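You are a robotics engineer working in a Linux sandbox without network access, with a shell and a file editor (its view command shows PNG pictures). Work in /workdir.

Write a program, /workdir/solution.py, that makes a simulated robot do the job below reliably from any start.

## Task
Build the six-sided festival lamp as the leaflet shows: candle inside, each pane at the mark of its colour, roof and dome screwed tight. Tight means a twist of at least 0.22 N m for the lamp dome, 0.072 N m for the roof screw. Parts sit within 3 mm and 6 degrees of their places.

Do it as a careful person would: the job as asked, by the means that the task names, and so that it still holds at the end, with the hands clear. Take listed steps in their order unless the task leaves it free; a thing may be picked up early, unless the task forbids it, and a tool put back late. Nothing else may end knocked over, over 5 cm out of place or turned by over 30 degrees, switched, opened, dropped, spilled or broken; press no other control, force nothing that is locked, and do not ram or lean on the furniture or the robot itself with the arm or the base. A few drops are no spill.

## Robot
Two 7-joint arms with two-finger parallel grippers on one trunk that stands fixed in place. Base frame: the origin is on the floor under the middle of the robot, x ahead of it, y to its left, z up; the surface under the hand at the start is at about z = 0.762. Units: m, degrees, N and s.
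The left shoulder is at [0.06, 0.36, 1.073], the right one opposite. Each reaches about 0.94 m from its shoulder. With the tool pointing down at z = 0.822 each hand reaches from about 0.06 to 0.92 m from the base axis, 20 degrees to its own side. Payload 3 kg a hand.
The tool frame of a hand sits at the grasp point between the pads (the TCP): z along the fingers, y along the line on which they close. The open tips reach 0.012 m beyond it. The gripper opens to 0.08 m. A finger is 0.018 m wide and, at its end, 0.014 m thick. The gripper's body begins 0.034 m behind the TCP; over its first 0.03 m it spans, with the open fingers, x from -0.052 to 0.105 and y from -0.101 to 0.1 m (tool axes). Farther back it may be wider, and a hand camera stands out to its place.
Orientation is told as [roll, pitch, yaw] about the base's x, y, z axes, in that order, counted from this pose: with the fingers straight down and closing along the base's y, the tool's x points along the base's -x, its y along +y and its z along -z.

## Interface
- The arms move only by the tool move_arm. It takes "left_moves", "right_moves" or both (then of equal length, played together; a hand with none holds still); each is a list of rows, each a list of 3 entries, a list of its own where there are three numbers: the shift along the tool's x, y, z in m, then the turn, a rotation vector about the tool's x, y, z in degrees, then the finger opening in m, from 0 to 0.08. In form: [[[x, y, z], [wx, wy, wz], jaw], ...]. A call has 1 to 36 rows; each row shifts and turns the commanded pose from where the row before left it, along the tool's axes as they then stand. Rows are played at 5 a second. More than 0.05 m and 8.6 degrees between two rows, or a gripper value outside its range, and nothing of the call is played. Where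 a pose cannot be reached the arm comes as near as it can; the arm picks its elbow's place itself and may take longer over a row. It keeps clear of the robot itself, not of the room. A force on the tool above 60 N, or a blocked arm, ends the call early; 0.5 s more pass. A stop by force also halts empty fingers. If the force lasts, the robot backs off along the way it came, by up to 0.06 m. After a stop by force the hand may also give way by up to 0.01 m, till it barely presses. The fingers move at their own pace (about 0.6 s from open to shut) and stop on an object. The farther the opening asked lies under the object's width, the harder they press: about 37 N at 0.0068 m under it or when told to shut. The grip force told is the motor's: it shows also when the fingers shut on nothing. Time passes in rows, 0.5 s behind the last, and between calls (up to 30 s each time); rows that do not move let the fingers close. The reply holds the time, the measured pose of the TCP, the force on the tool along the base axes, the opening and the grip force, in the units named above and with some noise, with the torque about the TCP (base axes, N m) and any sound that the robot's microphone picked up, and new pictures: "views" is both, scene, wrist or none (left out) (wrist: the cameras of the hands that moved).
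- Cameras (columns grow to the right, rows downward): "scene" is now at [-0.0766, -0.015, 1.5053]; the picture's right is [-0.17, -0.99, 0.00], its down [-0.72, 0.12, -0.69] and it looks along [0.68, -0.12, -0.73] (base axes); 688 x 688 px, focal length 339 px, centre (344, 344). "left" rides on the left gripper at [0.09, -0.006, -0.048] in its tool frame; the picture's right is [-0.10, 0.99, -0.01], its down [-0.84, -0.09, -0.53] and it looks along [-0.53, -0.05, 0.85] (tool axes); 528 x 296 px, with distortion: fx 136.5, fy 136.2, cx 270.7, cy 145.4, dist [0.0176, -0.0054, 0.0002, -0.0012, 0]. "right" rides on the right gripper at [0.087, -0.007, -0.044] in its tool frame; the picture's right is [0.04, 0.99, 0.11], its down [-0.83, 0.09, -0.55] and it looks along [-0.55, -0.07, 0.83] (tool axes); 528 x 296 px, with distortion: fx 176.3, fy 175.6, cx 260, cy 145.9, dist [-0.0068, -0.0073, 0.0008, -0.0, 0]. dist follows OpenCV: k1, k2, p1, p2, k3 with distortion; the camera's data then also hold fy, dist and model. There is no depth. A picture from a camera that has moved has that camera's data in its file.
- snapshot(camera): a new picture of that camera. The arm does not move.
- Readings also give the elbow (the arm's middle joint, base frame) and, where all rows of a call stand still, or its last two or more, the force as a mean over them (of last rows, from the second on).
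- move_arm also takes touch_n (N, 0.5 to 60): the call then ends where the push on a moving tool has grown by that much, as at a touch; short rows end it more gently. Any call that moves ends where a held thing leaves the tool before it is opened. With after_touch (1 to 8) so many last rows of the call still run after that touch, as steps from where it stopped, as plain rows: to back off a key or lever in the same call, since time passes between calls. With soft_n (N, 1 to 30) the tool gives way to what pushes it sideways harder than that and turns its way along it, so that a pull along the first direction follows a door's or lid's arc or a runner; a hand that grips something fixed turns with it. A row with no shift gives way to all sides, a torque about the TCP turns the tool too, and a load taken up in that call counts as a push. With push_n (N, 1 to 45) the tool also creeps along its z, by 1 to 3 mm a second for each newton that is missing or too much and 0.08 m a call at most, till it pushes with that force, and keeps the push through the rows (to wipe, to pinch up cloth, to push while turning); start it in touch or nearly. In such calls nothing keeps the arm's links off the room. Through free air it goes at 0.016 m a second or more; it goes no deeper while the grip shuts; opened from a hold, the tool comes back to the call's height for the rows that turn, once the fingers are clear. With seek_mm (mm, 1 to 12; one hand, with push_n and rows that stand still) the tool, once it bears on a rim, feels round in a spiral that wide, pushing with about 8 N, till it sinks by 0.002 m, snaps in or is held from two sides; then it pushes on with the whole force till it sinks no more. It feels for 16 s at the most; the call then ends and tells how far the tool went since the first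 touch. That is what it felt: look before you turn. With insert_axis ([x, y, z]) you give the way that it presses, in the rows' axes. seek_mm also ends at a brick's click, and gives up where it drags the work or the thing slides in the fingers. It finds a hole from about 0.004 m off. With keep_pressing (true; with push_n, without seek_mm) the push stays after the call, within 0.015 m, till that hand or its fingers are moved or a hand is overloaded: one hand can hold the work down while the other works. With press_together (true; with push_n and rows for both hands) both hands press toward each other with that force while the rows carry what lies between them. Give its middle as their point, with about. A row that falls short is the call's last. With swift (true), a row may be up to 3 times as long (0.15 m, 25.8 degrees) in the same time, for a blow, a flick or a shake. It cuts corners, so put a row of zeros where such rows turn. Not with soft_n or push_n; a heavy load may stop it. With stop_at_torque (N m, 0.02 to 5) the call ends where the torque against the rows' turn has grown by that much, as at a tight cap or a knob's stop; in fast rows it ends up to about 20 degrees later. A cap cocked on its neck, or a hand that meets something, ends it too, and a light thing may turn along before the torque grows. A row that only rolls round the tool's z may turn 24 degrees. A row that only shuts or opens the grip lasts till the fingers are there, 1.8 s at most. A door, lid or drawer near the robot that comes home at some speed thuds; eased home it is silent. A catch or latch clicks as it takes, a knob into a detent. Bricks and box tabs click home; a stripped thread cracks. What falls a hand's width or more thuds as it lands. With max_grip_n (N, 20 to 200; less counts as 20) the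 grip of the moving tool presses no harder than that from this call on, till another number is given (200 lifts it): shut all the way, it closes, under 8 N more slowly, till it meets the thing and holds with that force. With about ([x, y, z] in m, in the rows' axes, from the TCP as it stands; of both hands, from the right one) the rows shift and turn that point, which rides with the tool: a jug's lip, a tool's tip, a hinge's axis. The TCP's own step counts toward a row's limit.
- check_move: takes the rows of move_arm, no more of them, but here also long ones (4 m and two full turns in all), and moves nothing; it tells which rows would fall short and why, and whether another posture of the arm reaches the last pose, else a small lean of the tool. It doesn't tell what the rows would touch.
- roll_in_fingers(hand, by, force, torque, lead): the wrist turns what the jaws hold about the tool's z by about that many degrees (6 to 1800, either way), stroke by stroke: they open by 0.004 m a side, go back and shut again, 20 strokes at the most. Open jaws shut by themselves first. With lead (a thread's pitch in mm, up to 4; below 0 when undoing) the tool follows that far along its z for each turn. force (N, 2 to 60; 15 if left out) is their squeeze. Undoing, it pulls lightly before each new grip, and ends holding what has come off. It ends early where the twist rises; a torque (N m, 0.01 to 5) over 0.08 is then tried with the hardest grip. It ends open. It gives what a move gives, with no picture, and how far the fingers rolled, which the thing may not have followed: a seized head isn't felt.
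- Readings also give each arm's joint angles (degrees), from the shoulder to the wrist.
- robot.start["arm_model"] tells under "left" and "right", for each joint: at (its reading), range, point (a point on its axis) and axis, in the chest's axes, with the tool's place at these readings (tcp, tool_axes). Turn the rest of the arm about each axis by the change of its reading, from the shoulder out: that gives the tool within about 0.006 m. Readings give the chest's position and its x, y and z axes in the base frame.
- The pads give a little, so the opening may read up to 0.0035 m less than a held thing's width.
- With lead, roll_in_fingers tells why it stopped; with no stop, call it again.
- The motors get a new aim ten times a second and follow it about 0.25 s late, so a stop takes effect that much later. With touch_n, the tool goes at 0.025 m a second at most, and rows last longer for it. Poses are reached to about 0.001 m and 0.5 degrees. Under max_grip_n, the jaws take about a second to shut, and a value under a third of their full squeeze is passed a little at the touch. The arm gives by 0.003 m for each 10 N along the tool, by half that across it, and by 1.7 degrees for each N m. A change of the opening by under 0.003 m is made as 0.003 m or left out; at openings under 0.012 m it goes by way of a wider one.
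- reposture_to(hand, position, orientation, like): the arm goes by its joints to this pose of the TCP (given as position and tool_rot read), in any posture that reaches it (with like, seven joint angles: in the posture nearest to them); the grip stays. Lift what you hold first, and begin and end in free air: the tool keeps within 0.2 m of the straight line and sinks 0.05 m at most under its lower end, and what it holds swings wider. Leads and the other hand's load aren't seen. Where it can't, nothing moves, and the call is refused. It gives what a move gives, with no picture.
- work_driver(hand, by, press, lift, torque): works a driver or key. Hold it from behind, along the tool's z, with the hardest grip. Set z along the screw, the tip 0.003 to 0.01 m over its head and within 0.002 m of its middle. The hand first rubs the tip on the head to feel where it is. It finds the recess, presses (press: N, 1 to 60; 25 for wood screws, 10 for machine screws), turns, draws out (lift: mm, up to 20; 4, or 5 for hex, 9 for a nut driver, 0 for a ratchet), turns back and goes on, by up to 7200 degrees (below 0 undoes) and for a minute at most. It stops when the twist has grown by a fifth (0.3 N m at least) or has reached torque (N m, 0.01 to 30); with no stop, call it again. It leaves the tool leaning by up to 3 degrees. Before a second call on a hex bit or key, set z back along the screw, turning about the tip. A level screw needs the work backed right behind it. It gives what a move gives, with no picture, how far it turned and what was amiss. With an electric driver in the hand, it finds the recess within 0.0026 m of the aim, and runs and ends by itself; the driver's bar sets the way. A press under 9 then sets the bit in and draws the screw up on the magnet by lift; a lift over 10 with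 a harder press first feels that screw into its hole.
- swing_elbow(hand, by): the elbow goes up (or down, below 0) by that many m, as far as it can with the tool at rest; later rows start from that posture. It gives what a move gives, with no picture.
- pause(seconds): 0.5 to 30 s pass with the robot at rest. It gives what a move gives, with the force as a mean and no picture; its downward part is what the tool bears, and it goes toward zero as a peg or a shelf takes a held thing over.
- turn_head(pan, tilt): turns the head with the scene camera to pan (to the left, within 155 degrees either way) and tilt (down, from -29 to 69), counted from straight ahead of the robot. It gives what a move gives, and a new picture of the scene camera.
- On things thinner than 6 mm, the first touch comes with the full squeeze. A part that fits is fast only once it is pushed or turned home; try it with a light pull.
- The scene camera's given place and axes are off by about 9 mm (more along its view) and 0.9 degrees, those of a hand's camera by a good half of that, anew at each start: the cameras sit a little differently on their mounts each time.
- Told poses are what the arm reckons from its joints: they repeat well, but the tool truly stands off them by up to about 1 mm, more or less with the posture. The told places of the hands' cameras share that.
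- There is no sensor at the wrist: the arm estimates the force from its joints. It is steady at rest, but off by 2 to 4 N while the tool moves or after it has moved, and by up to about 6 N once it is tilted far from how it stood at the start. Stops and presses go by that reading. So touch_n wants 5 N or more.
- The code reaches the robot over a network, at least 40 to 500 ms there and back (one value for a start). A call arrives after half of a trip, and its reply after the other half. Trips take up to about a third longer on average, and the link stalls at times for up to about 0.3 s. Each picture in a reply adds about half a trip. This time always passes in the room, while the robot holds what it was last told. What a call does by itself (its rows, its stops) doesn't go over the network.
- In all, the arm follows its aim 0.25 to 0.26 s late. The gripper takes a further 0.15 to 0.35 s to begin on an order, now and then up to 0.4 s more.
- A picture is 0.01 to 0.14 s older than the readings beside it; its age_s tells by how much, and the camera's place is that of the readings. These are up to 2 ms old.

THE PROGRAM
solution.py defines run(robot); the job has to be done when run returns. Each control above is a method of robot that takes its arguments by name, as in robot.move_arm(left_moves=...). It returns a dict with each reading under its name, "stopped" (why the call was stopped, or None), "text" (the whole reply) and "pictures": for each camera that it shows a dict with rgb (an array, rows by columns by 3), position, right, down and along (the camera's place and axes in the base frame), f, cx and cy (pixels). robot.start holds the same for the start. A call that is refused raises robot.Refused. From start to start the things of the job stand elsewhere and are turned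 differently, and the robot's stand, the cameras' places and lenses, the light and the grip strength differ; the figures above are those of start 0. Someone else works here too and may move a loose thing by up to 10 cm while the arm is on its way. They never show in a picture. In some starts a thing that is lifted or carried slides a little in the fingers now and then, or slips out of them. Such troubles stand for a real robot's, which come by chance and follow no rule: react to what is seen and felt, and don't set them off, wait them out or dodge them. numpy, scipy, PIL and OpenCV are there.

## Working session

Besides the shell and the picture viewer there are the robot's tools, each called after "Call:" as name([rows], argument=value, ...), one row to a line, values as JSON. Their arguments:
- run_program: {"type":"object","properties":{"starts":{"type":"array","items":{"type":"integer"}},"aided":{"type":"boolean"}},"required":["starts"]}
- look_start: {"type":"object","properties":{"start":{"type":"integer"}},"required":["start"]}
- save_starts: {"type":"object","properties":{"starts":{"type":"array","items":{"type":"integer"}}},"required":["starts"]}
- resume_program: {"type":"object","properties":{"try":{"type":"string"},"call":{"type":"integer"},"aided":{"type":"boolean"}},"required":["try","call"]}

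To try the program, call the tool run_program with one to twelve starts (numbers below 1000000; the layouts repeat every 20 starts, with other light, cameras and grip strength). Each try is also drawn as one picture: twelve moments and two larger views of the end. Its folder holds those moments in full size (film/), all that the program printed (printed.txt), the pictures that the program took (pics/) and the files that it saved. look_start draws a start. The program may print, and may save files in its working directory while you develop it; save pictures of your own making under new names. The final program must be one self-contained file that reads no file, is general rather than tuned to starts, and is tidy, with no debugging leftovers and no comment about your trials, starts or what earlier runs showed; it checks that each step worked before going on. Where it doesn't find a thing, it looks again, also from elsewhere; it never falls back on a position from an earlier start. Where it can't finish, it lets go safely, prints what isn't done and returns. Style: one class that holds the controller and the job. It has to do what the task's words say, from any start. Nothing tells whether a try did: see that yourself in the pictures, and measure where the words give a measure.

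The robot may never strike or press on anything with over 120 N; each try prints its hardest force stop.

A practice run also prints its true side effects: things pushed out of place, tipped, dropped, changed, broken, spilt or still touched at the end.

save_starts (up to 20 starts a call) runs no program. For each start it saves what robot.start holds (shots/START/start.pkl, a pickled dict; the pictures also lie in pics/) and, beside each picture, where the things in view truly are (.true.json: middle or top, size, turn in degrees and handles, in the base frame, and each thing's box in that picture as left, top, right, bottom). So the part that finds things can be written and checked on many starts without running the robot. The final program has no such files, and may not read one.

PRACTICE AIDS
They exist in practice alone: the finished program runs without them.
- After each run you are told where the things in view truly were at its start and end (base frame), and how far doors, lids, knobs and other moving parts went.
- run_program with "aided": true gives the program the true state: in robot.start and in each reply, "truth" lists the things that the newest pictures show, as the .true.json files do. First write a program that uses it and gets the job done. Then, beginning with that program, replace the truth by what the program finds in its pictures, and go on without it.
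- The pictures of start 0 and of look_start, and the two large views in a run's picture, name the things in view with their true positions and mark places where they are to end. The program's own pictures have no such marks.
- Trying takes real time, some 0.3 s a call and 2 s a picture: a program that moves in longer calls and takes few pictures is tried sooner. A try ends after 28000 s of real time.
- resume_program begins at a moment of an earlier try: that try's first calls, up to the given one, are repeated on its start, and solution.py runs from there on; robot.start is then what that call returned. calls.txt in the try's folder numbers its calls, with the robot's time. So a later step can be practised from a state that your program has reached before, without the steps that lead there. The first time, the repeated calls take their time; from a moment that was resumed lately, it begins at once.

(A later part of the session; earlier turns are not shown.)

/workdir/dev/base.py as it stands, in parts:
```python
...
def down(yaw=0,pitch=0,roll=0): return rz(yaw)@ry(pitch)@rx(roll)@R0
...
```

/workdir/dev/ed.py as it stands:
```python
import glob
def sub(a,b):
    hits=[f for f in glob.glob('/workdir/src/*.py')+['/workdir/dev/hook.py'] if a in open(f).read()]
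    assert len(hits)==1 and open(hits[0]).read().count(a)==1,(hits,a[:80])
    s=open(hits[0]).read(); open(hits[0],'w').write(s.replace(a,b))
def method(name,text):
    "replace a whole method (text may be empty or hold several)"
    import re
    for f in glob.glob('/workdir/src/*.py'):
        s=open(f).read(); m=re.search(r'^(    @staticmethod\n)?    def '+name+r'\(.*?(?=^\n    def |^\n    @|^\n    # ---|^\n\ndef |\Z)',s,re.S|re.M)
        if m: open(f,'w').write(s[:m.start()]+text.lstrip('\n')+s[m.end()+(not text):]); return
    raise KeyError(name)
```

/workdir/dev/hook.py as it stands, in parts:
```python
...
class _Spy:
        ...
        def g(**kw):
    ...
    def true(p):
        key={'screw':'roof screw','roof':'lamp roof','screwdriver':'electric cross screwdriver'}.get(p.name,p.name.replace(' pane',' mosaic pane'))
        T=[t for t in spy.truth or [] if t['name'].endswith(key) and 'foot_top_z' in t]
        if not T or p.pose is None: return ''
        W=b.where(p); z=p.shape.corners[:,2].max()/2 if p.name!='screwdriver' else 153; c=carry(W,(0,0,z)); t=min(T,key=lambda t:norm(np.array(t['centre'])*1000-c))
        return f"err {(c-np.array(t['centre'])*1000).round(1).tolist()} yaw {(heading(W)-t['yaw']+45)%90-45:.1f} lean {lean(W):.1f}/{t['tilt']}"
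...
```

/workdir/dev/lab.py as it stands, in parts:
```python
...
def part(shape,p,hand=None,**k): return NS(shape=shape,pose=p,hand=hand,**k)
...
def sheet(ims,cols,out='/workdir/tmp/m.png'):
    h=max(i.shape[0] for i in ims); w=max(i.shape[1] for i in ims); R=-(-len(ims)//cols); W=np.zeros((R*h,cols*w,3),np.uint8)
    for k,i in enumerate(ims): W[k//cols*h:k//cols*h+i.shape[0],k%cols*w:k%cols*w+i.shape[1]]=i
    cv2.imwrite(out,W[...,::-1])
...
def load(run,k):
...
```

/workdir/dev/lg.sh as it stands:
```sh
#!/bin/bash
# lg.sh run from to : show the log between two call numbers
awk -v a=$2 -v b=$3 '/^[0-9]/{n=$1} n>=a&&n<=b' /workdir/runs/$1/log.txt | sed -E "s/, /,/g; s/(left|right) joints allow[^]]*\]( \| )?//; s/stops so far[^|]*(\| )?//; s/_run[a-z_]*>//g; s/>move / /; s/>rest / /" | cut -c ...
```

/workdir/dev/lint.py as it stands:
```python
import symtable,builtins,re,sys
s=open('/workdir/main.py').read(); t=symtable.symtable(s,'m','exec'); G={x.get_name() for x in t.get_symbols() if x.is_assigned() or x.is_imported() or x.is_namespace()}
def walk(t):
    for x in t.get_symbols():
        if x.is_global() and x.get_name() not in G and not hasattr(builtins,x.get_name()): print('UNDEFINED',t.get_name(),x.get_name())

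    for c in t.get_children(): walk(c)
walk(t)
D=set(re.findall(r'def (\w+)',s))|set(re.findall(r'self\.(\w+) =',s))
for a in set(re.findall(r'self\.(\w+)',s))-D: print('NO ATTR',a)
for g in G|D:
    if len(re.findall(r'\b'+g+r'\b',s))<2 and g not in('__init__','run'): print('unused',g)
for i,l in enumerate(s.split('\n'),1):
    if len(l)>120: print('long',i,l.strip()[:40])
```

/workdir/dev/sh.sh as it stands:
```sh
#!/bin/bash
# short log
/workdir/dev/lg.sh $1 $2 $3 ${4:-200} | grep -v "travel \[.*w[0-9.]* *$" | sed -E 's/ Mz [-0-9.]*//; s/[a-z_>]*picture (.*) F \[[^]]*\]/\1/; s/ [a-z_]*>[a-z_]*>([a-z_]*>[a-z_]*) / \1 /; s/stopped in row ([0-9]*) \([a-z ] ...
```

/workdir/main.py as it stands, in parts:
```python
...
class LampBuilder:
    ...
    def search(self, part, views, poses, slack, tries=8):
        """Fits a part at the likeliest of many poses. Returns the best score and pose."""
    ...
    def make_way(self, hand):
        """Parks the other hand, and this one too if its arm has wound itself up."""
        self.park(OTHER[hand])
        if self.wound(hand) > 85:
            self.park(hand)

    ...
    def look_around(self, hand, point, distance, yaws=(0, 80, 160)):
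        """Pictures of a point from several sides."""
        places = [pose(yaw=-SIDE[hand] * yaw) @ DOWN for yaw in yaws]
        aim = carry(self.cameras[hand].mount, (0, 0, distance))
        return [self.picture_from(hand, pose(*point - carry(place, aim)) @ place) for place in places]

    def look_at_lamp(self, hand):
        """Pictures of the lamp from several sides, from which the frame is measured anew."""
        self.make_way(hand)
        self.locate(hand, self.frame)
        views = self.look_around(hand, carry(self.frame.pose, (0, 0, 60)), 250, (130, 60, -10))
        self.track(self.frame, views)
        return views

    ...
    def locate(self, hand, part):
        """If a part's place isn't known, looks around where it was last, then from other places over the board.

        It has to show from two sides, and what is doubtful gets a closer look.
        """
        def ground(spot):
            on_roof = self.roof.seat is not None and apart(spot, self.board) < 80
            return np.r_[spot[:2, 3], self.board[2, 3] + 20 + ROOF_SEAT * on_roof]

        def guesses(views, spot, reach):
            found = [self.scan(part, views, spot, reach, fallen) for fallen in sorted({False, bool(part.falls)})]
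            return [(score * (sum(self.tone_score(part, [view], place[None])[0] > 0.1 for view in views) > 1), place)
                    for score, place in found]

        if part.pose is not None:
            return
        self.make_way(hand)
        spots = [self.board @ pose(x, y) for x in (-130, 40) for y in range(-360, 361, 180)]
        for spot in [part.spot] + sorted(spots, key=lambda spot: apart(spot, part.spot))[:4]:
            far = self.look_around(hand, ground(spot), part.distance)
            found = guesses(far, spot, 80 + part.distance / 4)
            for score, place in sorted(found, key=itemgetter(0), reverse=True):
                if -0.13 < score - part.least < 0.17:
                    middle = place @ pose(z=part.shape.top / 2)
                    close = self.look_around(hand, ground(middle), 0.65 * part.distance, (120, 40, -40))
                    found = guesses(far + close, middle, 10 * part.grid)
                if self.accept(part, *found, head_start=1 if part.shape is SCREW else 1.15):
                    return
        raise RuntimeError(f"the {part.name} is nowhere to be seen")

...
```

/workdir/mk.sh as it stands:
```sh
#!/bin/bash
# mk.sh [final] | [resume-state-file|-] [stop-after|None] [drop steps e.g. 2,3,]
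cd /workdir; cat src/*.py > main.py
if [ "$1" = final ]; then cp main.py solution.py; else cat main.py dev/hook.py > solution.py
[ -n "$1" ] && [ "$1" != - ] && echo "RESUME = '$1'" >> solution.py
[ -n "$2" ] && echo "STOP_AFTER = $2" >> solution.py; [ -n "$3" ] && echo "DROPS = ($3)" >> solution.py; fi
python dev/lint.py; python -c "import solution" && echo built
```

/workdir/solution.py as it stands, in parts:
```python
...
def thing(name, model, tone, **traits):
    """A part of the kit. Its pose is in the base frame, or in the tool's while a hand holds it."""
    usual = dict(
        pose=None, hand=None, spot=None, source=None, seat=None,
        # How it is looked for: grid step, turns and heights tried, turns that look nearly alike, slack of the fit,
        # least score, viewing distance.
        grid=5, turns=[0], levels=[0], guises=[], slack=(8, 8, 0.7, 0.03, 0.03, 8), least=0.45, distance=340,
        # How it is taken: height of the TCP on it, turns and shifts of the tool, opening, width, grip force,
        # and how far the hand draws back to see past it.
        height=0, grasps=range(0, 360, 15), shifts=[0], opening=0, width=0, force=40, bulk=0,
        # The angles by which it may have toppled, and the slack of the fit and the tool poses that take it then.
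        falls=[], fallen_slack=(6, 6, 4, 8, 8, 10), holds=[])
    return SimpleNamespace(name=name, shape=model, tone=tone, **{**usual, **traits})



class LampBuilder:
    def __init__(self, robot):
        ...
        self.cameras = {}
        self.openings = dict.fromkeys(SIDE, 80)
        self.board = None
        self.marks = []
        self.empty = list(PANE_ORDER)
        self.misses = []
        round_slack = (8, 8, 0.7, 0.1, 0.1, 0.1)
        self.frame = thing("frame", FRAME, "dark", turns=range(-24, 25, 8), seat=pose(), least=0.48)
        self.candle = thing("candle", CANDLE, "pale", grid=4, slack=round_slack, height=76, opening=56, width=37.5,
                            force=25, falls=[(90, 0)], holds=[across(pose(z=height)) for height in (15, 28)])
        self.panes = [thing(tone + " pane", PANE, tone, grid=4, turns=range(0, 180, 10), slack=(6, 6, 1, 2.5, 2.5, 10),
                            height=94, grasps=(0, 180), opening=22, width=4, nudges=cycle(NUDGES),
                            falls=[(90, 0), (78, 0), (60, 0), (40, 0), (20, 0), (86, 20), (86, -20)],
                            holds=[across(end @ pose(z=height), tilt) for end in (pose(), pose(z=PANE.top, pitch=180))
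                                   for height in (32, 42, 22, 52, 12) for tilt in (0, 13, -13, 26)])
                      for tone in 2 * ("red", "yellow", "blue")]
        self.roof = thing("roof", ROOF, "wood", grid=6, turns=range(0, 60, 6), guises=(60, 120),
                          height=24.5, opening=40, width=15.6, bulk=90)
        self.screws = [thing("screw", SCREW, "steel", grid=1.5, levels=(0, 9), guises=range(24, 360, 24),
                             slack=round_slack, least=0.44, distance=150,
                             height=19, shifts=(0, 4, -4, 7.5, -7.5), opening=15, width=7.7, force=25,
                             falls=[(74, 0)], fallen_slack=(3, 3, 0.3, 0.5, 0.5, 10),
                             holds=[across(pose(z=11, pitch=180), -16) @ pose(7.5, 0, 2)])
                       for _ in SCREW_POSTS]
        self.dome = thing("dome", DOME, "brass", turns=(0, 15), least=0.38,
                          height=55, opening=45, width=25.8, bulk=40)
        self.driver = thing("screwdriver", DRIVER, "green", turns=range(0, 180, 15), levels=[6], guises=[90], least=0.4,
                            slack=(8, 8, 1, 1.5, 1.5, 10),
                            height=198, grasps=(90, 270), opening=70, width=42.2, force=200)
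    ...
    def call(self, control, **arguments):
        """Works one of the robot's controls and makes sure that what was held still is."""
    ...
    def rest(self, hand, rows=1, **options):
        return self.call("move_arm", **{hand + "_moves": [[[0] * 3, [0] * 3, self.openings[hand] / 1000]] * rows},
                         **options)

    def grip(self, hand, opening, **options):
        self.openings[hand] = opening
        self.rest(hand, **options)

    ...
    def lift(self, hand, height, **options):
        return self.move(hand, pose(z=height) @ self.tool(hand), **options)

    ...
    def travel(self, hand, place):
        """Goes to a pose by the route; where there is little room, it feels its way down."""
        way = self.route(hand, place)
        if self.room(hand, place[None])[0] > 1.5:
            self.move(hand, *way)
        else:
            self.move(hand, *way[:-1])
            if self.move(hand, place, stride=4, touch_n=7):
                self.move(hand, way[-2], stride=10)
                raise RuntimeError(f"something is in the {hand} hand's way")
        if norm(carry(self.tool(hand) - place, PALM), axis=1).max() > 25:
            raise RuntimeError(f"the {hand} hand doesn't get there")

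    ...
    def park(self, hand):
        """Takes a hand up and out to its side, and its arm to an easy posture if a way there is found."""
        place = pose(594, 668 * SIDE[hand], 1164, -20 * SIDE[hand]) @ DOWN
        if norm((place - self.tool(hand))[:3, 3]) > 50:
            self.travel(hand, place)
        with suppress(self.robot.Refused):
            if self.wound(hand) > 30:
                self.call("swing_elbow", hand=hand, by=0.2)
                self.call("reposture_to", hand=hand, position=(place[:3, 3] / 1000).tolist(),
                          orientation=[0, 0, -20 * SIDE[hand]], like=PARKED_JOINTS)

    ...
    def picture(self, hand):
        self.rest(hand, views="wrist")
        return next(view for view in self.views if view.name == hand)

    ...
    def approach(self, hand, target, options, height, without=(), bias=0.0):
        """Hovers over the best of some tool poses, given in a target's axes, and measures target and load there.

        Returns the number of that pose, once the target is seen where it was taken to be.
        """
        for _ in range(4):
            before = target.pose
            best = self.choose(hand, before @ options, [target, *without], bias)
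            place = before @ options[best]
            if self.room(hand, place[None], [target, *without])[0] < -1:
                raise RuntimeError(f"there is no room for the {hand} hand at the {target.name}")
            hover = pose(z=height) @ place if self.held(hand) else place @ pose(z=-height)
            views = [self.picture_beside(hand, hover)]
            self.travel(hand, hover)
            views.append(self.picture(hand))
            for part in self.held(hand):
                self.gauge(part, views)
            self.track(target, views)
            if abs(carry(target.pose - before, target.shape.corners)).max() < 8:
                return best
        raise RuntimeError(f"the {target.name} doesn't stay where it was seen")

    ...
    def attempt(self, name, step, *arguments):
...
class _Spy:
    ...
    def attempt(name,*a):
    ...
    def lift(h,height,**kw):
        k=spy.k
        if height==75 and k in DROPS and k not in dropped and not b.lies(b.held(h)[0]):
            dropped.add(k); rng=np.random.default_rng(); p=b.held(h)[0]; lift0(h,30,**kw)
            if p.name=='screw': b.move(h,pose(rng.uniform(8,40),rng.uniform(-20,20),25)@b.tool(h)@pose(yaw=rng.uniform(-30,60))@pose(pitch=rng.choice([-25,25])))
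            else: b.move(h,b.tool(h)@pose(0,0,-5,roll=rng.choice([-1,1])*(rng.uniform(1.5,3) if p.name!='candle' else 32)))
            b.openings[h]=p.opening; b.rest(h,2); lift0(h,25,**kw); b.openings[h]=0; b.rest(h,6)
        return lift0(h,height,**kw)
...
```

View /workdir/tmp/m.png

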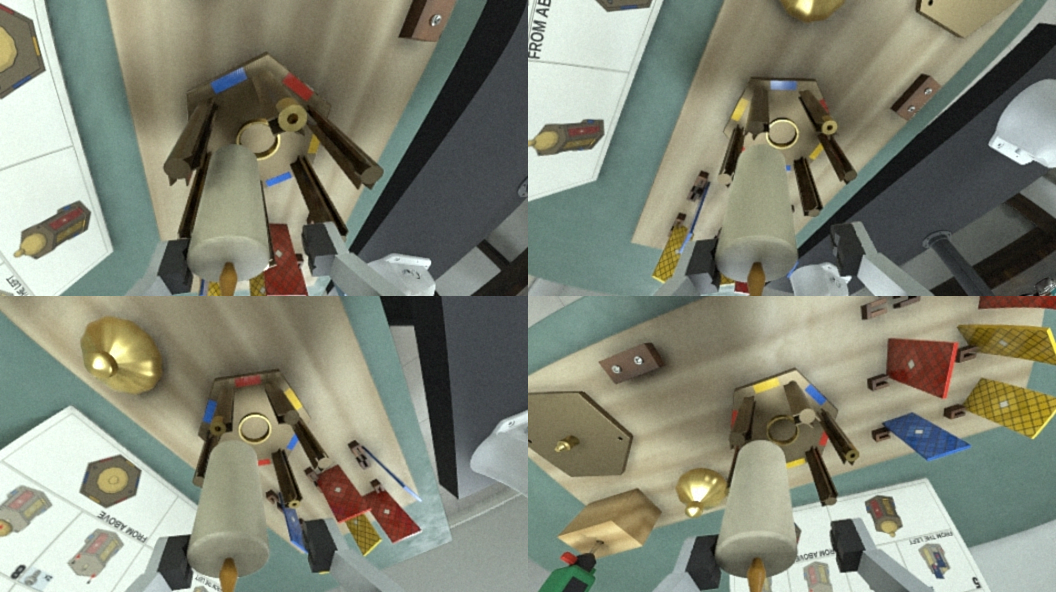

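```bash
cd /workdir; cat > dev/x11.py <<'E'

def experiment(b, spy):
    spy.n = 56; h = 'right'; b.openings[h] = 0
    b.picture(h)
    for w in (46, 56, 46):
        b.grip(h, w); b.picture(h)
    b.lift(h, 4, stride=2); b.picture(h)
    b.lift(h, 40, stride=15); b.picture(h)
E
./mk.sh /workdir/runs/057_start125/state1.pkl; cat dev/x11.py >> solution.py
```

```text
built
```

Call:
resume_program(try="057_start125", call=56)

```text
start 125: the program ran to its end; ended at 138 s after 11 calls; force stops 0; side effects: none; picture: runs/058_start125/film.png
truly, at the start (base frame, m): yellow mosaic pane middle [0.52, 0.245, 0.841], turned 152.0 degrees; red mosaic pane middle [0.375, 0.226, 0.841], turned -177.0 degrees; blue mosaic pane middle [0.349, 0.117, 0.841], turned 108.0 degrees; yellow mosaic pane middle [0.434, 0.216, 0.841], turned 39.0 degrees; red mosaic pane middle [0.432, 0.108, 0.841], turned -1.0 degrees; blue mosaic pane middle [0.531, 0.127, 0.841], turned 96.0 degrees; battery candle middle [0.465, -0.174, 0.837], turned -39.0 degrees; lamp roof middle [0.424, -0.357, 0.807], turned 75.0 degrees; roof screw middle [0.354, -0.198, 0.804], turned 113.0 degrees; roof screw middle [0.356, -0.228, 0.804], turned -86.0 degrees; lamp dome middle [0.569, -0.227, 0.824], turned -16.0 degrees; electric cross screwdriver middle [0.576, -0.39, 0.948], turned -86.0 degrees; way bar (green end pushed in: it drives in; red: o middle [0.571, -0.39, 0.897], slid to 0.005 (shut -0.005, open 0.005); electric cross screwdriver shaft middle [0.577, -0.389, 0.844], turned to 0.0 degrees (shut 0.0, open 360.0); tool block middle [0.577, -0.389, 0.824], turned -86.0 degrees; lamp frame middle [0.489, -0.059, 0.85], turned -86.0 degrees
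truly, at the end (base frame, m): yellow mosaic pane middle [0.52, 0.245, 0.841], turned 152.0 degrees; red mosaic pane middle [0.375, 0.226, 0.841], turned -177.0 degrees; blue mosaic pane middle [0.349, 0.117, 0.841], turned 108.0 degrees; yellow mosaic pane middle [0.434, 0.216, 0.841], turned 39.0 degrees; red mosaic pane middle [0.432, 0.108, 0.841], turned -1.0 degrees; blue mosaic pane middle [0.531, 0.127, 0.841], turned 96.0 degrees; battery candle middle [0.491, -0.059, 0.853], turned -40.0 degrees; lamp roof middle [0.424, -0.357, 0.807], turned 75.0 degrees; lamp dome middle [0.569, -0.227, 0.824], turned -16.0 degrees; lamp frame middle [0.49, -0.059, 0.85], turned -86.0 degrees; lamp board middle [0.47, -0.06, 0.793], turned -86.0 degrees; festival lamp leaflet middle [0.791, -0.016, 0.918], turned -91.0 degrees; electric cross screwdriver middle [0.576, -0.39, 0.948], turned -86.0 degrees; electric cross screwdriver shaft middle [0.577, -0.389, 0.844], turned to -0.0 degrees (shut 0.0, open 360.0); tool block middle [0.577, -0.389, 0.824], turned -86.0 degrees
truly, parts that move: way bar (green end pushed in: it drives in; red: o slides from -5 (shut) to 5 (open) mm: 5 at the start, 5 to 5 on the way, 5 at the end; electric cross screwdriver shaft turns from 0 (shut) to 360 (open) degrees: 0 at the start, 0 to 0 on the way, -0 at the end
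[67] sim 137s real 23s
```

```bash
cd /workdir/dev && cat > pics.py <<'E'
from lab import *
F=sorted(glob.glob(f'/workdir/runs/{sys.argv[1]}/pics/*_{sys.argv[2]}.png')); print([f[-14:] for f in F])
sheet([cv2.imread(f)[90:,140:380,::-1] for f in F],6)
E
python pics.py 058_start125 right; cut -c1-130 ../runs/058_start125/log.txt | grep -v PIC
```

```text
['/074_right.png', '/076_right.png', '/078_right.png', '/080_right.png', '/083_right.png', '/085_right.png']
58 t129 r experiment>grip [490.1, -58.2, 882.8] [0.1, 0.6, 63.7] F [-0.9, 0.4, -2.8] Mz -0.01 w45.9  
60 t130 r experiment>grip [490.1, -58.1, 882.6] [0.1, 0.6, 63.7] F [-1.1, 0.3, -3.3] Mz -0.01 w56.0  
62 t132 r experiment>grip [490.2, -58.0, 882.9] [0.2, 0.6, 63.7] F [-1.2, 0.4, -1.9] Mz 0.01 w45.7  
64 t135 r experiment>lift>lift [490.0, -58.0, 886.5] [0.2, 0.6, 63.7] F [-1.6, -0.2, -3.5] Mz 0.05 w45.7  
66 t137 r experiment>lift>lift [490.1, -58.5, 927.0] [0.2, 0.6, 63.6] F [-0.6, -0.7, -0.2] Mz -0.07 w45.9  
!!! sim 137s real 23s
```

View /workdir/tmp/m.png

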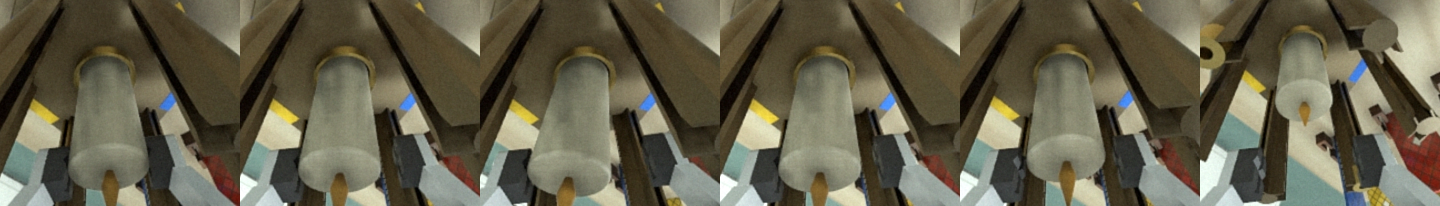

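```bash
cd /workdir && cat > dev/x11.py <<'E'

def experiment(b, spy):
    spy.n = 56; h = 'right'; b.openings[h] = 0
    b.grip(h, 56); b.picture(h)
    b.grip(h, 50); b.picture(h)
    b.rest(h, 5); b.picture(h)
    b.lift(h, 49.5, stride=15); b.picture(h)
E
./mk.sh /workdir/runs/057_start125/state1.pkl; cat dev/x11.py >> solution.py;  dev/sh.sh 034_start5 36 75 170 | grep "grip\|lift\|!!!\|HELD\|thud\|take" | sed -E 's/ [a-z_]*>[a-z_]*>([a-z_]*) / \1 /' | head -20
```

```text
built
36 t94 r take>settle [465.1,-173.1,902.7] [0.0,0.0,64.1] F [0.0,0.3,0.6] w56.1  
37 t95 r take>settle [465.0,-174.3,902.4] [0.0,0.0,64.1] F [-0.1,0.3,0.3] w56.1  
38 t96 r take>settle [466.0,-174.3,902.6] [0.0,0.0,64.1] F [-0.2,0.3,0.2] w56.1  
39 t96 r take>settle [465.5,-174.2,902.7] [0.0,0.0,64.1] F [-0.2,0.5,0.4] w56.1  
40 t100 r take_by_top>take [465.3,-173.4,865.5] [-0.1,-0.4,63.7] F [0.0,0.6,0.5] w56.1  r13 TOUCH
41 t101 r lift>lift [465.3,-173.4,866.8] [-0.1,-0.4,63.7] F [0.4,0.4,0.0] w56.1  
42 t103 r take>grip [465.4,-173.0,866.7] [-0.1,-0.3,63.7] F [0.7,0.4,0.3] w36.1  
43 t105 r lift>lift [465.4,-172.8,941.6] [-0.1,-0.2,63.7] F [-0.1,-0.1,-0.2] w36.1  
    search candle HELD True [0.76,0.76] [0.5,-0.1,77.5,-179.6,0.5,-120.1] err [-0.6,-0.3,-0.0] yaw 42.5 lean 0.7/1
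52 t119 r lift>lift [490.8,-58.1,883.1] [0.3,0.5,63.4] F [0.2,0.9,0.5] w36.1  r13 TOUCH
53 t120 r grip [490.9,-58.1,882.9] [0.3,0.5,63.4] F [0.3,1.1,0.0] w56.3  
54 t121 r lift>lift [489.9,-58.0,932.8] [0.3,0.5,63.4] F [1.0,0.7,-1.0] w56.3  
!!! Trouble with the candle: the candle isn't in its seat
```

Call:
resume_program(try="057_start125", call=56)

```text
start 125: the program ran to its end; ended at 136 s after 8 calls; force stops 0; side effects: mosaic candle is still touched; picture: runs/059_start125/film.png
truly, at the start (base frame, m): yellow mosaic pane middle [0.52, 0.245, 0.841], turned 152.0 degrees; red mosaic pane middle [0.375, 0.226, 0.841], turned -177.0 degrees; blue mosaic pane middle [0.349, 0.117, 0.841], turned 108.0 degrees; yellow mosaic pane middle [0.434, 0.216, 0.841], turned 39.0 degrees; red mosaic pane middle [0.432, 0.108, 0.841], turned -1.0 degrees; blue mosaic pane middle [0.531, 0.127, 0.841], turned 96.0 degrees; battery candle middle [0.465, -0.174, 0.837], turned -39.0 degrees; lamp roof middle [0.424, -0.357, 0.807], turned 75.0 degrees; roof screw middle [0.354, -0.198, 0.804], turned 113.0 degrees; roof screw middle [0.356, -0.228, 0.804], turned -86.0 degrees; lamp dome middle [0.569, -0.227, 0.824], turned -16.0 degrees; electric cross screwdriver middle [0.576, -0.39, 0.948], turned -86.0 degrees; way bar (green end pushed in: it drives in; red: o middle [0.571, -0.39, 0.897], slid to 0.005 (shut -0.005, open 0.005); electric cross screwdriver shaft middle [0.577, -0.389, 0.844], turned to 0.0 degrees (shut 0.0, open 360.0); tool block middle [0.577, -0.389, 0.824], turned -86.0 degrees; lamp frame middle [0.489, -0.059, 0.85], turned -86.0 degrees
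truly, at the end (base frame, m): yellow mosaic pane middle [0.52, 0.245, 0.841], turned 152.0 degrees; red mosaic pane middle [0.375, 0.226, 0.841], turned -177.0 degrees; blue mosaic pane middle [0.349, 0.117, 0.841], turned 108.0 degrees; yellow mosaic pane middle [0.434, 0.216, 0.841], turned 39.0 degrees; red mosaic pane middle [0.432, 0.108, 0.841], turned -1.0 degrees; blue mosaic pane middle [0.531, 0.127, 0.841], turned 96.0 degrees; battery candle middle [0.495, -0.062, 0.902], turned -38.0 degrees; lamp roof middle [0.424, -0.357, 0.807], turned 75.0 degrees; lamp dome middle [0.569, -0.227, 0.824], turned -16.0 degrees; lamp frame middle [0.49, -0.059, 0.85], turned -86.0 degrees; lamp board middle [0.47, -0.06, 0.793], turned -86.0 degrees; festival lamp leaflet middle [0.791, -0.016, 0.918], turned -91.0 degrees; electric cross screwdriver middle [0.576, -0.39, 0.948], turned -86.0 degrees; tool block middle [0.577, -0.389, 0.824], turned -86.0 degrees
truly, parts that move: way bar (green end pushed in: it drives in; red: o slides from -5 (shut) to 5 (open) mm: 5 at the start, 5 to 5 on the way, 5 at the end; electric cross screwdriver shaft turns from 0 (shut) to 360 (open) degrees: 0 at the start, 0 to 0 on the way, 0 at the end
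[64] sim 135s real 17s
```

```bash
cd /workdir/dev && python pics.py 059_start125 right
```

```text
['/075_right.png', '/078_right.png', '/080_right.png', '/082_right.png']
```

View /workdir/tmp/m.png

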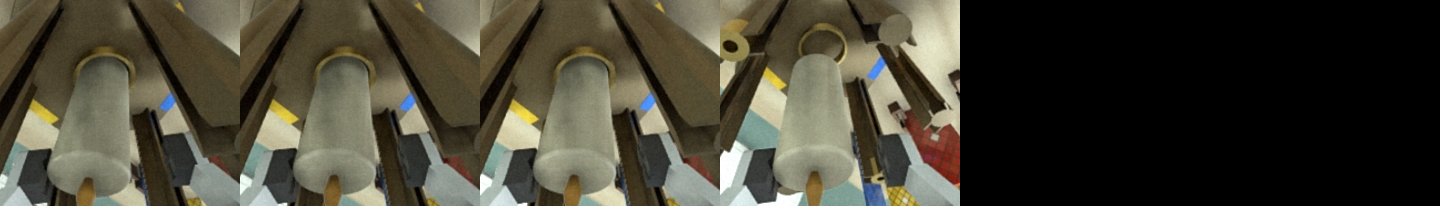

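```bash
cd /workdir; python - <<'E'
import glob,re
for f in sorted(glob.glob('runs/05[27]*/log.txt')+glob.glob('runs/0[34]*start*5/log.txt')):
    t=open(f).read()
    if '=== 1 the' not in t: continue
    t=t.split('=== 1 the')[1].split('=== 2')[0]
    k=[l for l in t.split('\n') if re.search(r'>take \[',l)]; g=[l for l in t.split('\n') if 'take>grip' in l]; h=re.search(r'HELD.*',t)
    if k and g and h: print(f[5:-8],'T' if 'TOUCH' in k[0] else '-',re.search(r'w[\d.]+',g[0])[0],re.findall(r'\[.*?\]',g[0])[1].split(',')[2][:-1],h[0].split('] [')[1].split(',')[2],end=' | ')
E
```

```text
034_start5 T w36.1  63.7  77.5 | 040_start25 T w36.9  63.8  77.6 | 043_start45 T w37.1  63.8  77.4 | 043_start55 - w36.9  95.7  75.8 | 048_start75 - w37.0  95.5  76.2 | 052_start80 - w37.1  75.2  75.2 | 052_start84 - w37.2  72.2  76.8 | 052_start85 - w36.8  63.5  76.1 | 052_start86 - w37.4  72.5  76.2 | 052_start87 - w37.1  73.7  76.7 | 052_start90 - w37.4  75.3  75.8 | 052_start92 - w37.0  85.5  74.6 | 052_start93 - w37.2  80.8  75.7 | 052_start95 - w37.2  95.5  76.2 | 052_start96 - w37.4  77.2  75.6 | 052_start97 - w37.1  85.4  76.1 | 052_start98 - w36.7  76.2  75.3 | 057_start121 - w37.2  74.6  76.4 | 057_start122 - w37.2  83.8  76.7 | 057_start123 - w37.0  75.6  75.8 | 057_start125 T w36.9  64.0  77.7 | 057_start126 - w37.4  72.6  76.8 | 057_start129 - w37.0  70.4  76.6 | 057_start130 - w37.4  75.0  76.2 | 057_start134 - w37.0  72.7  76.2 | 057_start135 - w37.0  95.4  75.3 | 057_start136 - w37.4  77.1  75.8 | 057_start138 - w37.0  76.7  75.1 | 057_start139 - w36.9  81.8  75.2 | 
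```

```bash
cd /workdir && cat > dev/x11.py <<'E'

def experiment(b, spy):
    spy.n = 56; h = 'right'; b.openings[h] = 0
    b.grip(h, 56); b.picture(h)
    b.lift(h, -3, stride=1, touch_n=8); b.picture(h)
    b.lift(h, 49.5, stride=15); b.picture(h)
E
./mk.sh /workdir/runs/057_start125/state1.pkl; cat dev/x11.py >> solution.py
```

```text
built
```

Call:
resume_program(try="057_start125", call=56)

```text
start 125: the program ran to its end; ended at 133 s after 6 calls; force stops 0; side effects: mosaic candle is still touched; picture: runs/060_start125/film.png
truly, at the start (base frame, m): yellow mosaic pane middle [0.52, 0.245, 0.841], turned 152.0 degrees; red mosaic pane middle [0.375, 0.226, 0.841], turned -177.0 degrees; blue mosaic pane middle [0.349, 0.117, 0.841], turned 108.0 degrees; yellow mosaic pane middle [0.434, 0.216, 0.841], turned 39.0 degrees; red mosaic pane middle [0.432, 0.108, 0.841], turned -1.0 degrees; blue mosaic pane middle [0.531, 0.127, 0.841], turned 96.0 degrees; battery candle middle [0.465, -0.174, 0.837], turned -39.0 degrees; lamp roof middle [0.424, -0.357, 0.807], turned 75.0 degrees; roof screw middle [0.354, -0.198, 0.804], turned 113.0 degrees; roof screw middle [0.356, -0.228, 0.804], turned -86.0 degrees; lamp dome middle [0.569, -0.227, 0.824], turned -16.0 degrees; electric cross screwdriver middle [0.576, -0.39, 0.948], turned -86.0 degrees; way bar (green end pushed in: it drives in; red: o middle [0.571, -0.39, 0.897], slid to 0.005 (shut -0.005, open 0.005); electric cross screwdriver shaft middle [0.577, -0.389, 0.844], turned to 0.0 degrees (shut 0.0, open 360.0); tool block middle [0.577, -0.389, 0.824], turned -86.0 degrees; lamp frame middle [0.489, -0.059, 0.85], turned -86.0 degrees
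truly, at the end (base frame, m): yellow mosaic pane middle [0.52, 0.245, 0.841], turned 152.0 degrees; red mosaic pane middle [0.375, 0.226, 0.841], turned -177.0 degrees; blue mosaic pane middle [0.349, 0.117, 0.841], turned 108.0 degrees; yellow mosaic pane middle [0.434, 0.216, 0.841], turned 39.0 degrees; red mosaic pane middle [0.432, 0.108, 0.841], turned -1.0 degrees; blue mosaic pane middle [0.531, 0.127, 0.841], turned 96.0 degrees; battery candle middle [0.498, -0.063, 0.899], turned -38.0 degrees; lamp roof middle [0.424, -0.357, 0.807], turned 75.0 degrees; lamp dome middle [0.569, -0.227, 0.824], turned -16.0 degrees; lamp frame middle [0.489, -0.059, 0.85], turned -86.0 degrees; lamp board middle [0.47, -0.06, 0.793], turned -86.0 degrees; festival lamp leaflet middle [0.791, -0.016, 0.918], turned -91.0 degrees; electric cross screwdriver middle [0.576, -0.39, 0.948], turned -86.0 degrees; tool block middle [0.577, -0.389, 0.824], turned -86.0 degrees
truly, parts that move: way bar (green end pushed in: it drives in; red: o slides from -5 (shut) to 5 (open) mm: 5 at the start, 5 to 5 on the way, 5 at the end; electric cross screwdriver shaft turns from 0 (shut) to 360 (open) degrees: 0 at the start, 0 to 0 on the way, 0 at the end
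[62] sim 133s real 13s
```

```bash
cd /workdir/dev && python pics.py 060_start125 right;  cut -c1-150 ../runs/060_start125/log.txt | grep -v PIC
```

```text
['/075_right.png', '/078_right.png', '/080_right.png']
57 t128 r experiment>grip [490.1, -58.2, 882.6] [0.1, 0.6, 63.7] F [-1.1, 0.4, -3.4] Mz -0.01 w56.0  
59 t130 r experiment>lift>lift [490.9, -57.9, 882.2] [-0.2, 0.5, 63.7] F [-0.9, -0.7, 1.4] Mz -0.01 w56.0  
61 t132 r experiment>lift>lift [489.9, -58.2, 929.6] [0.1, 0.5, 63.7] F [-1.5, 1.1, -3.0] Mz -0.06 w56.0  
!!! sim 133s real 13s
```

View /workdir/tmp/m.png

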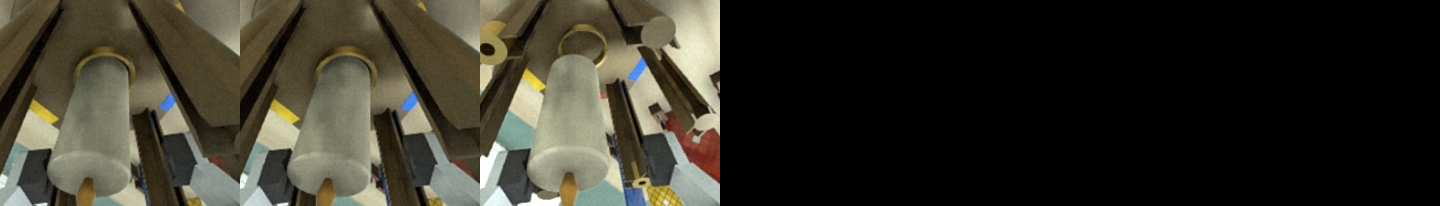

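```bash
cd /workdir; cat > dev/x11.py <<'E'

def experiment(b, spy):
    spy.n = 56; h = 'right'; b.openings[h] = 0
    b.grip(h, 44); b.picture(h)
    b.lift(h, 4, stride=2); b.picture(h)
    b.grip(h, 56); b.picture(h)
    b.lift(h, 45.5, stride=15); b.picture(h)
E
./mk.sh /workdir/runs/057_start125/state1.pkl; cat dev/x11.py >> solution.py
```

```text
built
```

Call:
resume_program(try="057_start125", call=56)

```text
start 125: the program ran to its end; ended at 135 s after 8 calls; force stops 0; side effects: none; picture: runs/061_start125/film.png
truly, at the start (base frame, m): yellow mosaic pane middle [0.52, 0.245, 0.841], turned 152.0 degrees; red mosaic pane middle [0.375, 0.226, 0.841], turned -177.0 degrees; blue mosaic pane middle [0.349, 0.117, 0.841], turned 108.0 degrees; yellow mosaic pane middle [0.434, 0.216, 0.841], turned 39.0 degrees; red mosaic pane middle [0.432, 0.108, 0.841], turned -1.0 degrees; blue mosaic pane middle [0.531, 0.127, 0.841], turned 96.0 degrees; battery candle middle [0.465, -0.174, 0.837], turned -39.0 degrees; lamp roof middle [0.424, -0.357, 0.807], turned 75.0 degrees; roof screw middle [0.354, -0.198, 0.804], turned 113.0 degrees; roof screw middle [0.356, -0.228, 0.804], turned -86.0 degrees; lamp dome middle [0.569, -0.227, 0.824], turned -16.0 degrees; electric cross screwdriver middle [0.576, -0.39, 0.948], turned -86.0 degrees; way bar (green end pushed in: it drives in; red: o middle [0.571, -0.39, 0.897], slid to 0.005 (shut -0.005, open 0.005); electric cross screwdriver shaft middle [0.577, -0.389, 0.844], turned to 0.0 degrees (shut 0.0, open 360.0); tool block middle [0.577, -0.389, 0.824], turned -86.0 degrees; lamp frame middle [0.489, -0.059, 0.85], turned -86.0 degrees
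truly, at the end (base frame, m): yellow mosaic pane middle [0.52, 0.245, 0.841], turned 152.0 degrees; red mosaic pane middle [0.375, 0.226, 0.841], turned -177.0 degrees; blue mosaic pane middle [0.349, 0.117, 0.841], turned 108.0 degrees; yellow mosaic pane middle [0.434, 0.216, 0.841], turned 39.0 degrees; red mosaic pane middle [0.432, 0.108, 0.841], turned -1.0 degrees; blue mosaic pane middle [0.531, 0.127, 0.841], turned 96.0 degrees; battery candle middle [0.475, -0.052, 0.856], turned -39.0 degrees; lamp roof middle [0.424, -0.357, 0.807], turned 75.0 degrees; lamp dome middle [0.569, -0.227, 0.824], turned -16.0 degrees; lamp frame middle [0.489, -0.059, 0.85], turned -86.0 degrees; lamp board middle [0.47, -0.06, 0.793], turned -86.0 degrees; festival lamp leaflet middle [0.791, -0.016, 0.918], turned -91.0 degrees; electric cross screwdriver middle [0.576, -0.39, 0.948], turned -86.0 degrees; tool block middle [0.577, -0.389, 0.824], turned -86.0 degrees
truly, parts that move: way bar (green end pushed in: it drives in; red: o slides from -5 (shut) to 5 (open) mm: 5 at the start, 5 to 5 on the way, 5 at the end; electric cross screwdriver shaft turns from 0 (shut) to 360 (open) degrees: 0 at the start, 0 to 0 on the way, 0 at the end
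[64] sim 135s real 17s
```

```bash
cd /workdir/dev && python pics.py 061_start125 right;  cut -c1-150 ../runs/061_start125/log.txt | grep -v PIC
```

```text
['/075_right.png', '/078_right.png', '/080_right.png', '/082_right.png']
57 t128 r experiment>grip [490.2, -58.2, 882.8] [0.1, 0.6, 63.7] F [-1.0, 0.3, -2.9] Mz -0.03 w43.9  
59 t130 r experiment>lift>lift [490.1, -58.1, 886.4] [0.1, 0.6, 63.7] F [-0.4, 0.3, -3.2] Mz -0.14 w43.9  
61 t132 r experiment>grip [490.0, -58.0, 886.9] [0.1, 0.6, 63.7] F [-0.2, 0.1, -3.1] Mz -0.16 w56.0  
63 t134 r experiment>lift>lift [490.2, -58.5, 932.4] [0.1, 0.6, 63.7] F [-1.2, 0.7, -0.7] Mz 0.04 w56.0  
!!! sim 135s real 17s
```

View /workdir/tmp/m.png

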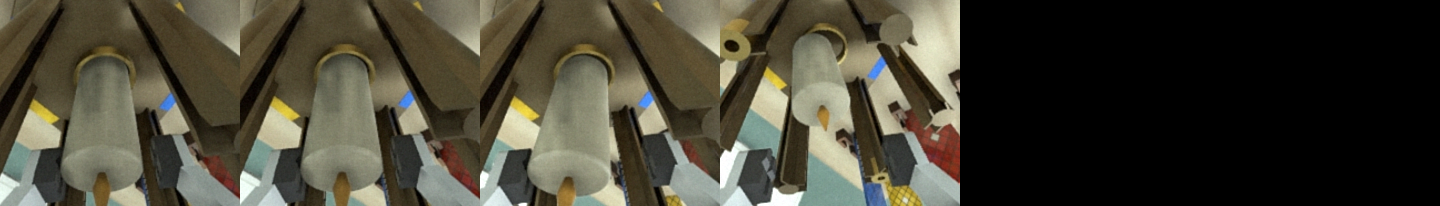

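```bash
cd /workdir; python - <<'E'
import glob,json,numpy as np
for k in range(100,120):
    T={}
    for f in glob.glob(f'shots/{k}/**/*.true.json',recursive=True)+glob.glob(f'shots/{k+100}/**/*.true.json',recursive=True)+glob.glob(f'shots/{k-100}/**/*.true.json',recursive=True):
        d=json.load(open(f)); d=d if isinstance(d,list) else d.get('things',d)
        for t in d: T[t['name']]=t
    F,L=T['lamp frame'],T.get('festival lamp leaflet')
    if not L: print(k,'none'); continue
    a=np.radians(F['yaw']+90); d=1000*(np.array(L['centre'])-F['centre'])[:2]
    print(k,np.round([d@[np.cos(a),np.sin(a)],d@[-np.sin(a),np.cos(a)]]),round(L['yaw']-F['yaw']),L['size'],L['foot_top_z'],end=' | ' if k%2==0 else '\n')
E
dev/sh.sh 057_start121 95 222 200 | grep "search blue\|!!!\|check" | head -5
```

```text
100 none
101 none
102 [304.  16.] 0 [0.423, 0.194, 0.28] [0.787, 1.068] | 103 none
104 [302.  75.] 7 [0.437, 0.2, 0.283] [0.781, 1.064] | 105 [304.  22.] -5 [0.433, 0.199, 0.279] [0.779, 1.058]
106 [274. -72.] 2 [0.437, 0.2, 0.265] [0.74, 1.005] | 107 [293.  71.] 5 [0.433, 0.199, 0.286] [0.801, 1.086]
108 [295.  63.] 5 [0.437, 0.2, 0.284] [0.791, 1.075] | 109 [312.   3.] -11 [0.437, 0.2, 0.264] [0.744, 1.007]
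110 none
111 none
112 [297. -81.] 3 [0.431, 0.198, 0.281] [0.781, 1.062] | 113 [302. -25.] -3 [0.437, 0.2, 0.287] [0.804, 1.091]
114 [305. -13.] -6 [0.433, 0.199, 0.281] [0.78, 1.061] | 115 [277.  94.] 1 [0.437, 0.2, 0.259] [0.715, 0.974]
116 [279. -58.] -2 [0.423, 0.194, 0.281] [0.784, 1.065] | 117 [302.   6.] 7 [0.429, 0.197, 0.262] [0.735, 0.997]
118 [291. -69.] -5 [0.437, 0.2, 0.272] [0.755, 1.027] | 119 none
!!! Trouble with pane 2: the blue pane slipped out of the fingers
    search blue pane  True [0.17,0.81] [767.9,244.8,748.6,90.4,1.3,0.3] 
!!! Trouble with pane 6: there is no room for the left hand at the blue pane
!!! Trouble with pane 6: there is no room for the left hand at the blue pane
!!! Trouble with pane 6: there is no room for the left hand at the blue pane
```

```bash
cd /workdir/dev && cat > e.py <<'E'
from ed import *
sub("[target, *without])[0] < -1:","[target, *without])[0] < target.least_room:")
sub("""        # and how far the hand draws back to see past it.
        height=0, grasps=range(0, 360, 15), shifts=[0], opening=0, width=0, force=40, bulk=0,""",
"""        # how far the hand draws back to see past it, and the least room in which the hand feels its way to it.
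        height=0, grasps=range(0, 360, 15), shifts=[0], opening=0, width=0, force=40, bulk=0, least_room=-3.5,""")
sub("opening=15, width=7.7, force=25,","opening=15, width=7.7, force=25, least_room=-1,")
sub("""grid=4, slack=round_slack, height=76, opening=56, width=37.5,
                            force=25, falls=[(90, 0)],""","""grid=4, slack=round_slack,
                            height=75.5, shifts=(0, -4), opening=56, width=37.5, force=25,
                            falls=[(90, 0)],""")
sub("""            raise RuntimeError(f"the {hand} hand doesn't get there")""","""            self.call("swing_elbow", hand=hand, by=0.2)
            raise RuntimeError(f"the {hand} hand doesn't get there")""")
sub('''"""Goes to a pose by the route; where there is little room, it feels its way down."""''','''"""Goes to a pose by the route, feeling its way down where room is short. A stuck arm lifts its elbow."""''')
E
python e.py; cat > x12.py <<'E'

def experiment(b, spy):
    spy.n = 138; b.openings['right'] = 0; b.candle.pose = None
    print(b.reply['right_joint angles'])
    b.attempt('parking', b.park, 'right')
    print(b.reply['right_joint angles'])
E
cd ..; ./mk.sh /workdir/runs/057_start125/state1.pkl; cat dev/x12.py >> solution.py; grep "=== 7" runs/057_start121/log.txt
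```

```text
built
=== 7 pane 6 (call 218)
```

Call:
resume_program(try="057_start125", call=138)

```text
start 125: the program ran to its end; ended at 325 s after 16 calls; force stops 0; side effects: none; picture: runs/062_start125/film.png
truly, at the start (base frame, m): yellow mosaic pane middle [0.52, 0.245, 0.841], turned 152.0 degrees; red mosaic pane middle [0.375, 0.226, 0.841], turned -177.0 degrees; blue mosaic pane middle [0.349, 0.117, 0.841], turned 108.0 degrees; yellow mosaic pane middle [0.434, 0.216, 0.841], turned 39.0 degrees; red mosaic pane middle [0.432, 0.108, 0.841], turned -1.0 degrees; blue mosaic pane middle [0.531, 0.127, 0.841], turned 96.0 degrees; battery candle middle [0.465, -0.174, 0.837], turned -39.0 degrees; lamp roof middle [0.424, -0.357, 0.807], turned 75.0 degrees; roof screw middle [0.354, -0.198, 0.804], turned 113.0 degrees; roof screw middle [0.356, -0.228, 0.804], turned -86.0 degrees; lamp dome middle [0.569, -0.227, 0.824], turned -16.0 degrees; electric cross screwdriver middle [0.576, -0.39, 0.948], turned -86.0 degrees; way bar (green end pushed in: it drives in; red: o middle [0.571, -0.39, 0.897], slid to 0.005 (shut -0.005, open 0.005); electric cross screwdriver shaft middle [0.577, -0.389, 0.844], turned to 0.0 degrees (shut 0.0, open 360.0); tool block middle [0.577, -0.389, 0.824], turned -86.0 degrees; lamp frame middle [0.489, -0.059, 0.85], turned -86.0 degrees
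truly, at the end (base frame, m): yellow mosaic pane middle [0.52, 0.245, 0.841], turned 152.0 degrees; red mosaic pane middle [0.375, 0.226, 0.841], turned -177.0 degrees; blue mosaic pane middle [0.349, 0.117, 0.841], turned 108.0 degrees; yellow mosaic pane middle [0.434, 0.216, 0.841], turned 39.0 degrees; red mosaic pane middle [0.432, 0.108, 0.841], turned -1.0 degrees; blue mosaic pane middle [0.531, 0.127, 0.841], turned 96.0 degrees; battery candle middle [0.463, -0.039, 0.831], turned 137.0 degrees; lamp roof middle [0.424, -0.357, 0.807], turned 75.0 degrees; roof screw middle [0.354, -0.198, 0.804], turned 113.0 degrees; roof screw middle [0.356, -0.228, 0.804], turned -86.0 degrees; lamp dome middle [0.569, -0.227, 0.824], turned -16.0 degrees; lamp frame middle [0.489, -0.059, 0.85], turned -86.0 degrees; festival lamp leaflet middle [0.791, -0.016, 0.918], turned -91.0 degrees; lamp board middle [0.47, -0.06, 0.793], turned -86.0 degrees
truly, parts that move: way bar (green end pushed in: it drives in; red: o slides from -5 (shut) to 5 (open) mm: 5 at the start, 5 to 5 on the way, 5 at the end; electric cross screwdriver shaft turns from 0 (shut) to 360 (open) degrees: 0 at the start, 0 to 0 on the way, 0 at the end
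[138] [163.7, -59.8, -90.2, 88.2, -59.7, 90.6, -44.1]
[140] Trouble with parking: the right hand doesn't get there
[142] Trouble with parking: the right hand doesn't get there
[144] Trouble with parking: the right hand doesn't get there
[146] Trouble with parking: the right hand doesn't get there
[148] Trouble with parking: the right hand doesn't get there
[150] Trouble with parking: the right hand doesn't get there
[152] Trouble with parking: the right hand doesn't get there
[154] Trouble with parking: the right hand doesn't get there
[154] [163.8, -50.6, -92.7, 83.1, -50.7, 91.2, -48.0]
[154] sim 325s real 8s
```

```bash
cd /workdir/dev && sed -n 2,4p ../runs/062_start125/log.txt | cut -c1-330; python - <<'E'
import pickle
R=pickle.load(open('/workdir/runs/057_start125/rec.pkl','rb'))
for n in list(range(66,139,6)):
    r=R[n][2]; print(n,[round(1000*x) for x in r['right_position']],round(r['right_tool_rot'][2]),[round(x) for x in r['right_joint angles']])
print([j['range'] for j in R[0][2]['arm_model']['right']['joints']] if 'joints' in R[0][2]['arm_model']['right'] else R[0][2]['arm_model']['right'].keys())
E
```

```text
139 t312 r experiment>park>travel [560.0, 67.8, 1082.8] [0.0, -0.2, 116.0] F [-1.8, 0.6, -1.1] Mz -0.12 w0.0  right hand out of reach, approached as far as the arm can: row 1 (row 1: joint 1 at its end (1 is at the shoulder); short by 0.02 m and 0.0 degrees)
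140 t313 r experiment>park>travel [559.9, 67.7, 1082.4] [-0.4, 0.1, 115.5] F [-1.9, -0.4, -1.0] Mz -0.02 w0.0  right hand out of reach, approached as far as the arm can: row 1
!!! Trouble with parking: the right hand doesn't get there
66 [448, -67, 1014] -10 [32, -6, 5, 135, 1, 52, 46]
72 [576, -71, 1051] 160 [39, 9, -10, 111, 2, 61, -132]
78 [426, 36, 950] -40 [62, 8, -15, 128, 3, 44, 85]
84 [485, 56, 950] -40 [65, 17, -21, 116, 8, 48, 79]
90 [616, -69, 1071] 160 [60, 17, -36, 100, 11, 66, -140]
96 [427, -10, 950] -40 [79, 4, -36, 134, 3, 42, 82]
102 [447, -80, 1051] 160 [121, -50, -72, 130, -49, 76, -88]
108 [404, -56, 950] -40 [105, -10, -64, 143, -13, 42, 91]
114 [446, -9, 950] -40 [120, 26, -79, 130, 34, 50, 58]
120 [628, -248, 1071] 160 [139, -9, -126, 111, -8, 64, -143]
126 [439, -90, 950] -40 [130, 34, -95, 140, 44, 53, 44]
132 [631, -200, 1051] -40 [142, -16, -123, 110, -14, 63, 65]
138 [558, 70, 1072] 116 [164, -60, -90, 88, -60, 91, -44]
dict_keys(['at', 'range', 'point', 'axis', 'slides', 'tcp', 'tool_axes'])
```

```bash
cd /workdir/dev && cat > e.py <<'E'
from ed import *
sub("""            self.call("swing_elbow", hand=hand, by=0.2)
            raise RuntimeError(f"the {hand} hand doesn't get there")""","""            raise RuntimeError(f"the {hand} hand doesn't get there")""")
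sub('''"""Goes to a pose by the route, feeling its way down where room is short. A stuck arm lifts its elbow."""''','''"""Goes to a pose by the route; where there is little room, it feels its way down."""''')
sub("""            return
        self.make_way(hand)
        spots = [""","""            return
        spots = [""")
sub("""            far = self.look_around(hand, ground(spot), part.distance)
""","""            self.make_way(hand)
            far = self.look_around(hand, ground(spot), part.distance)
""")
E
python e.py; cd ..; ./mk.sh /workdir/runs/057_start121/state7.pkl 9
```

```text
built
```

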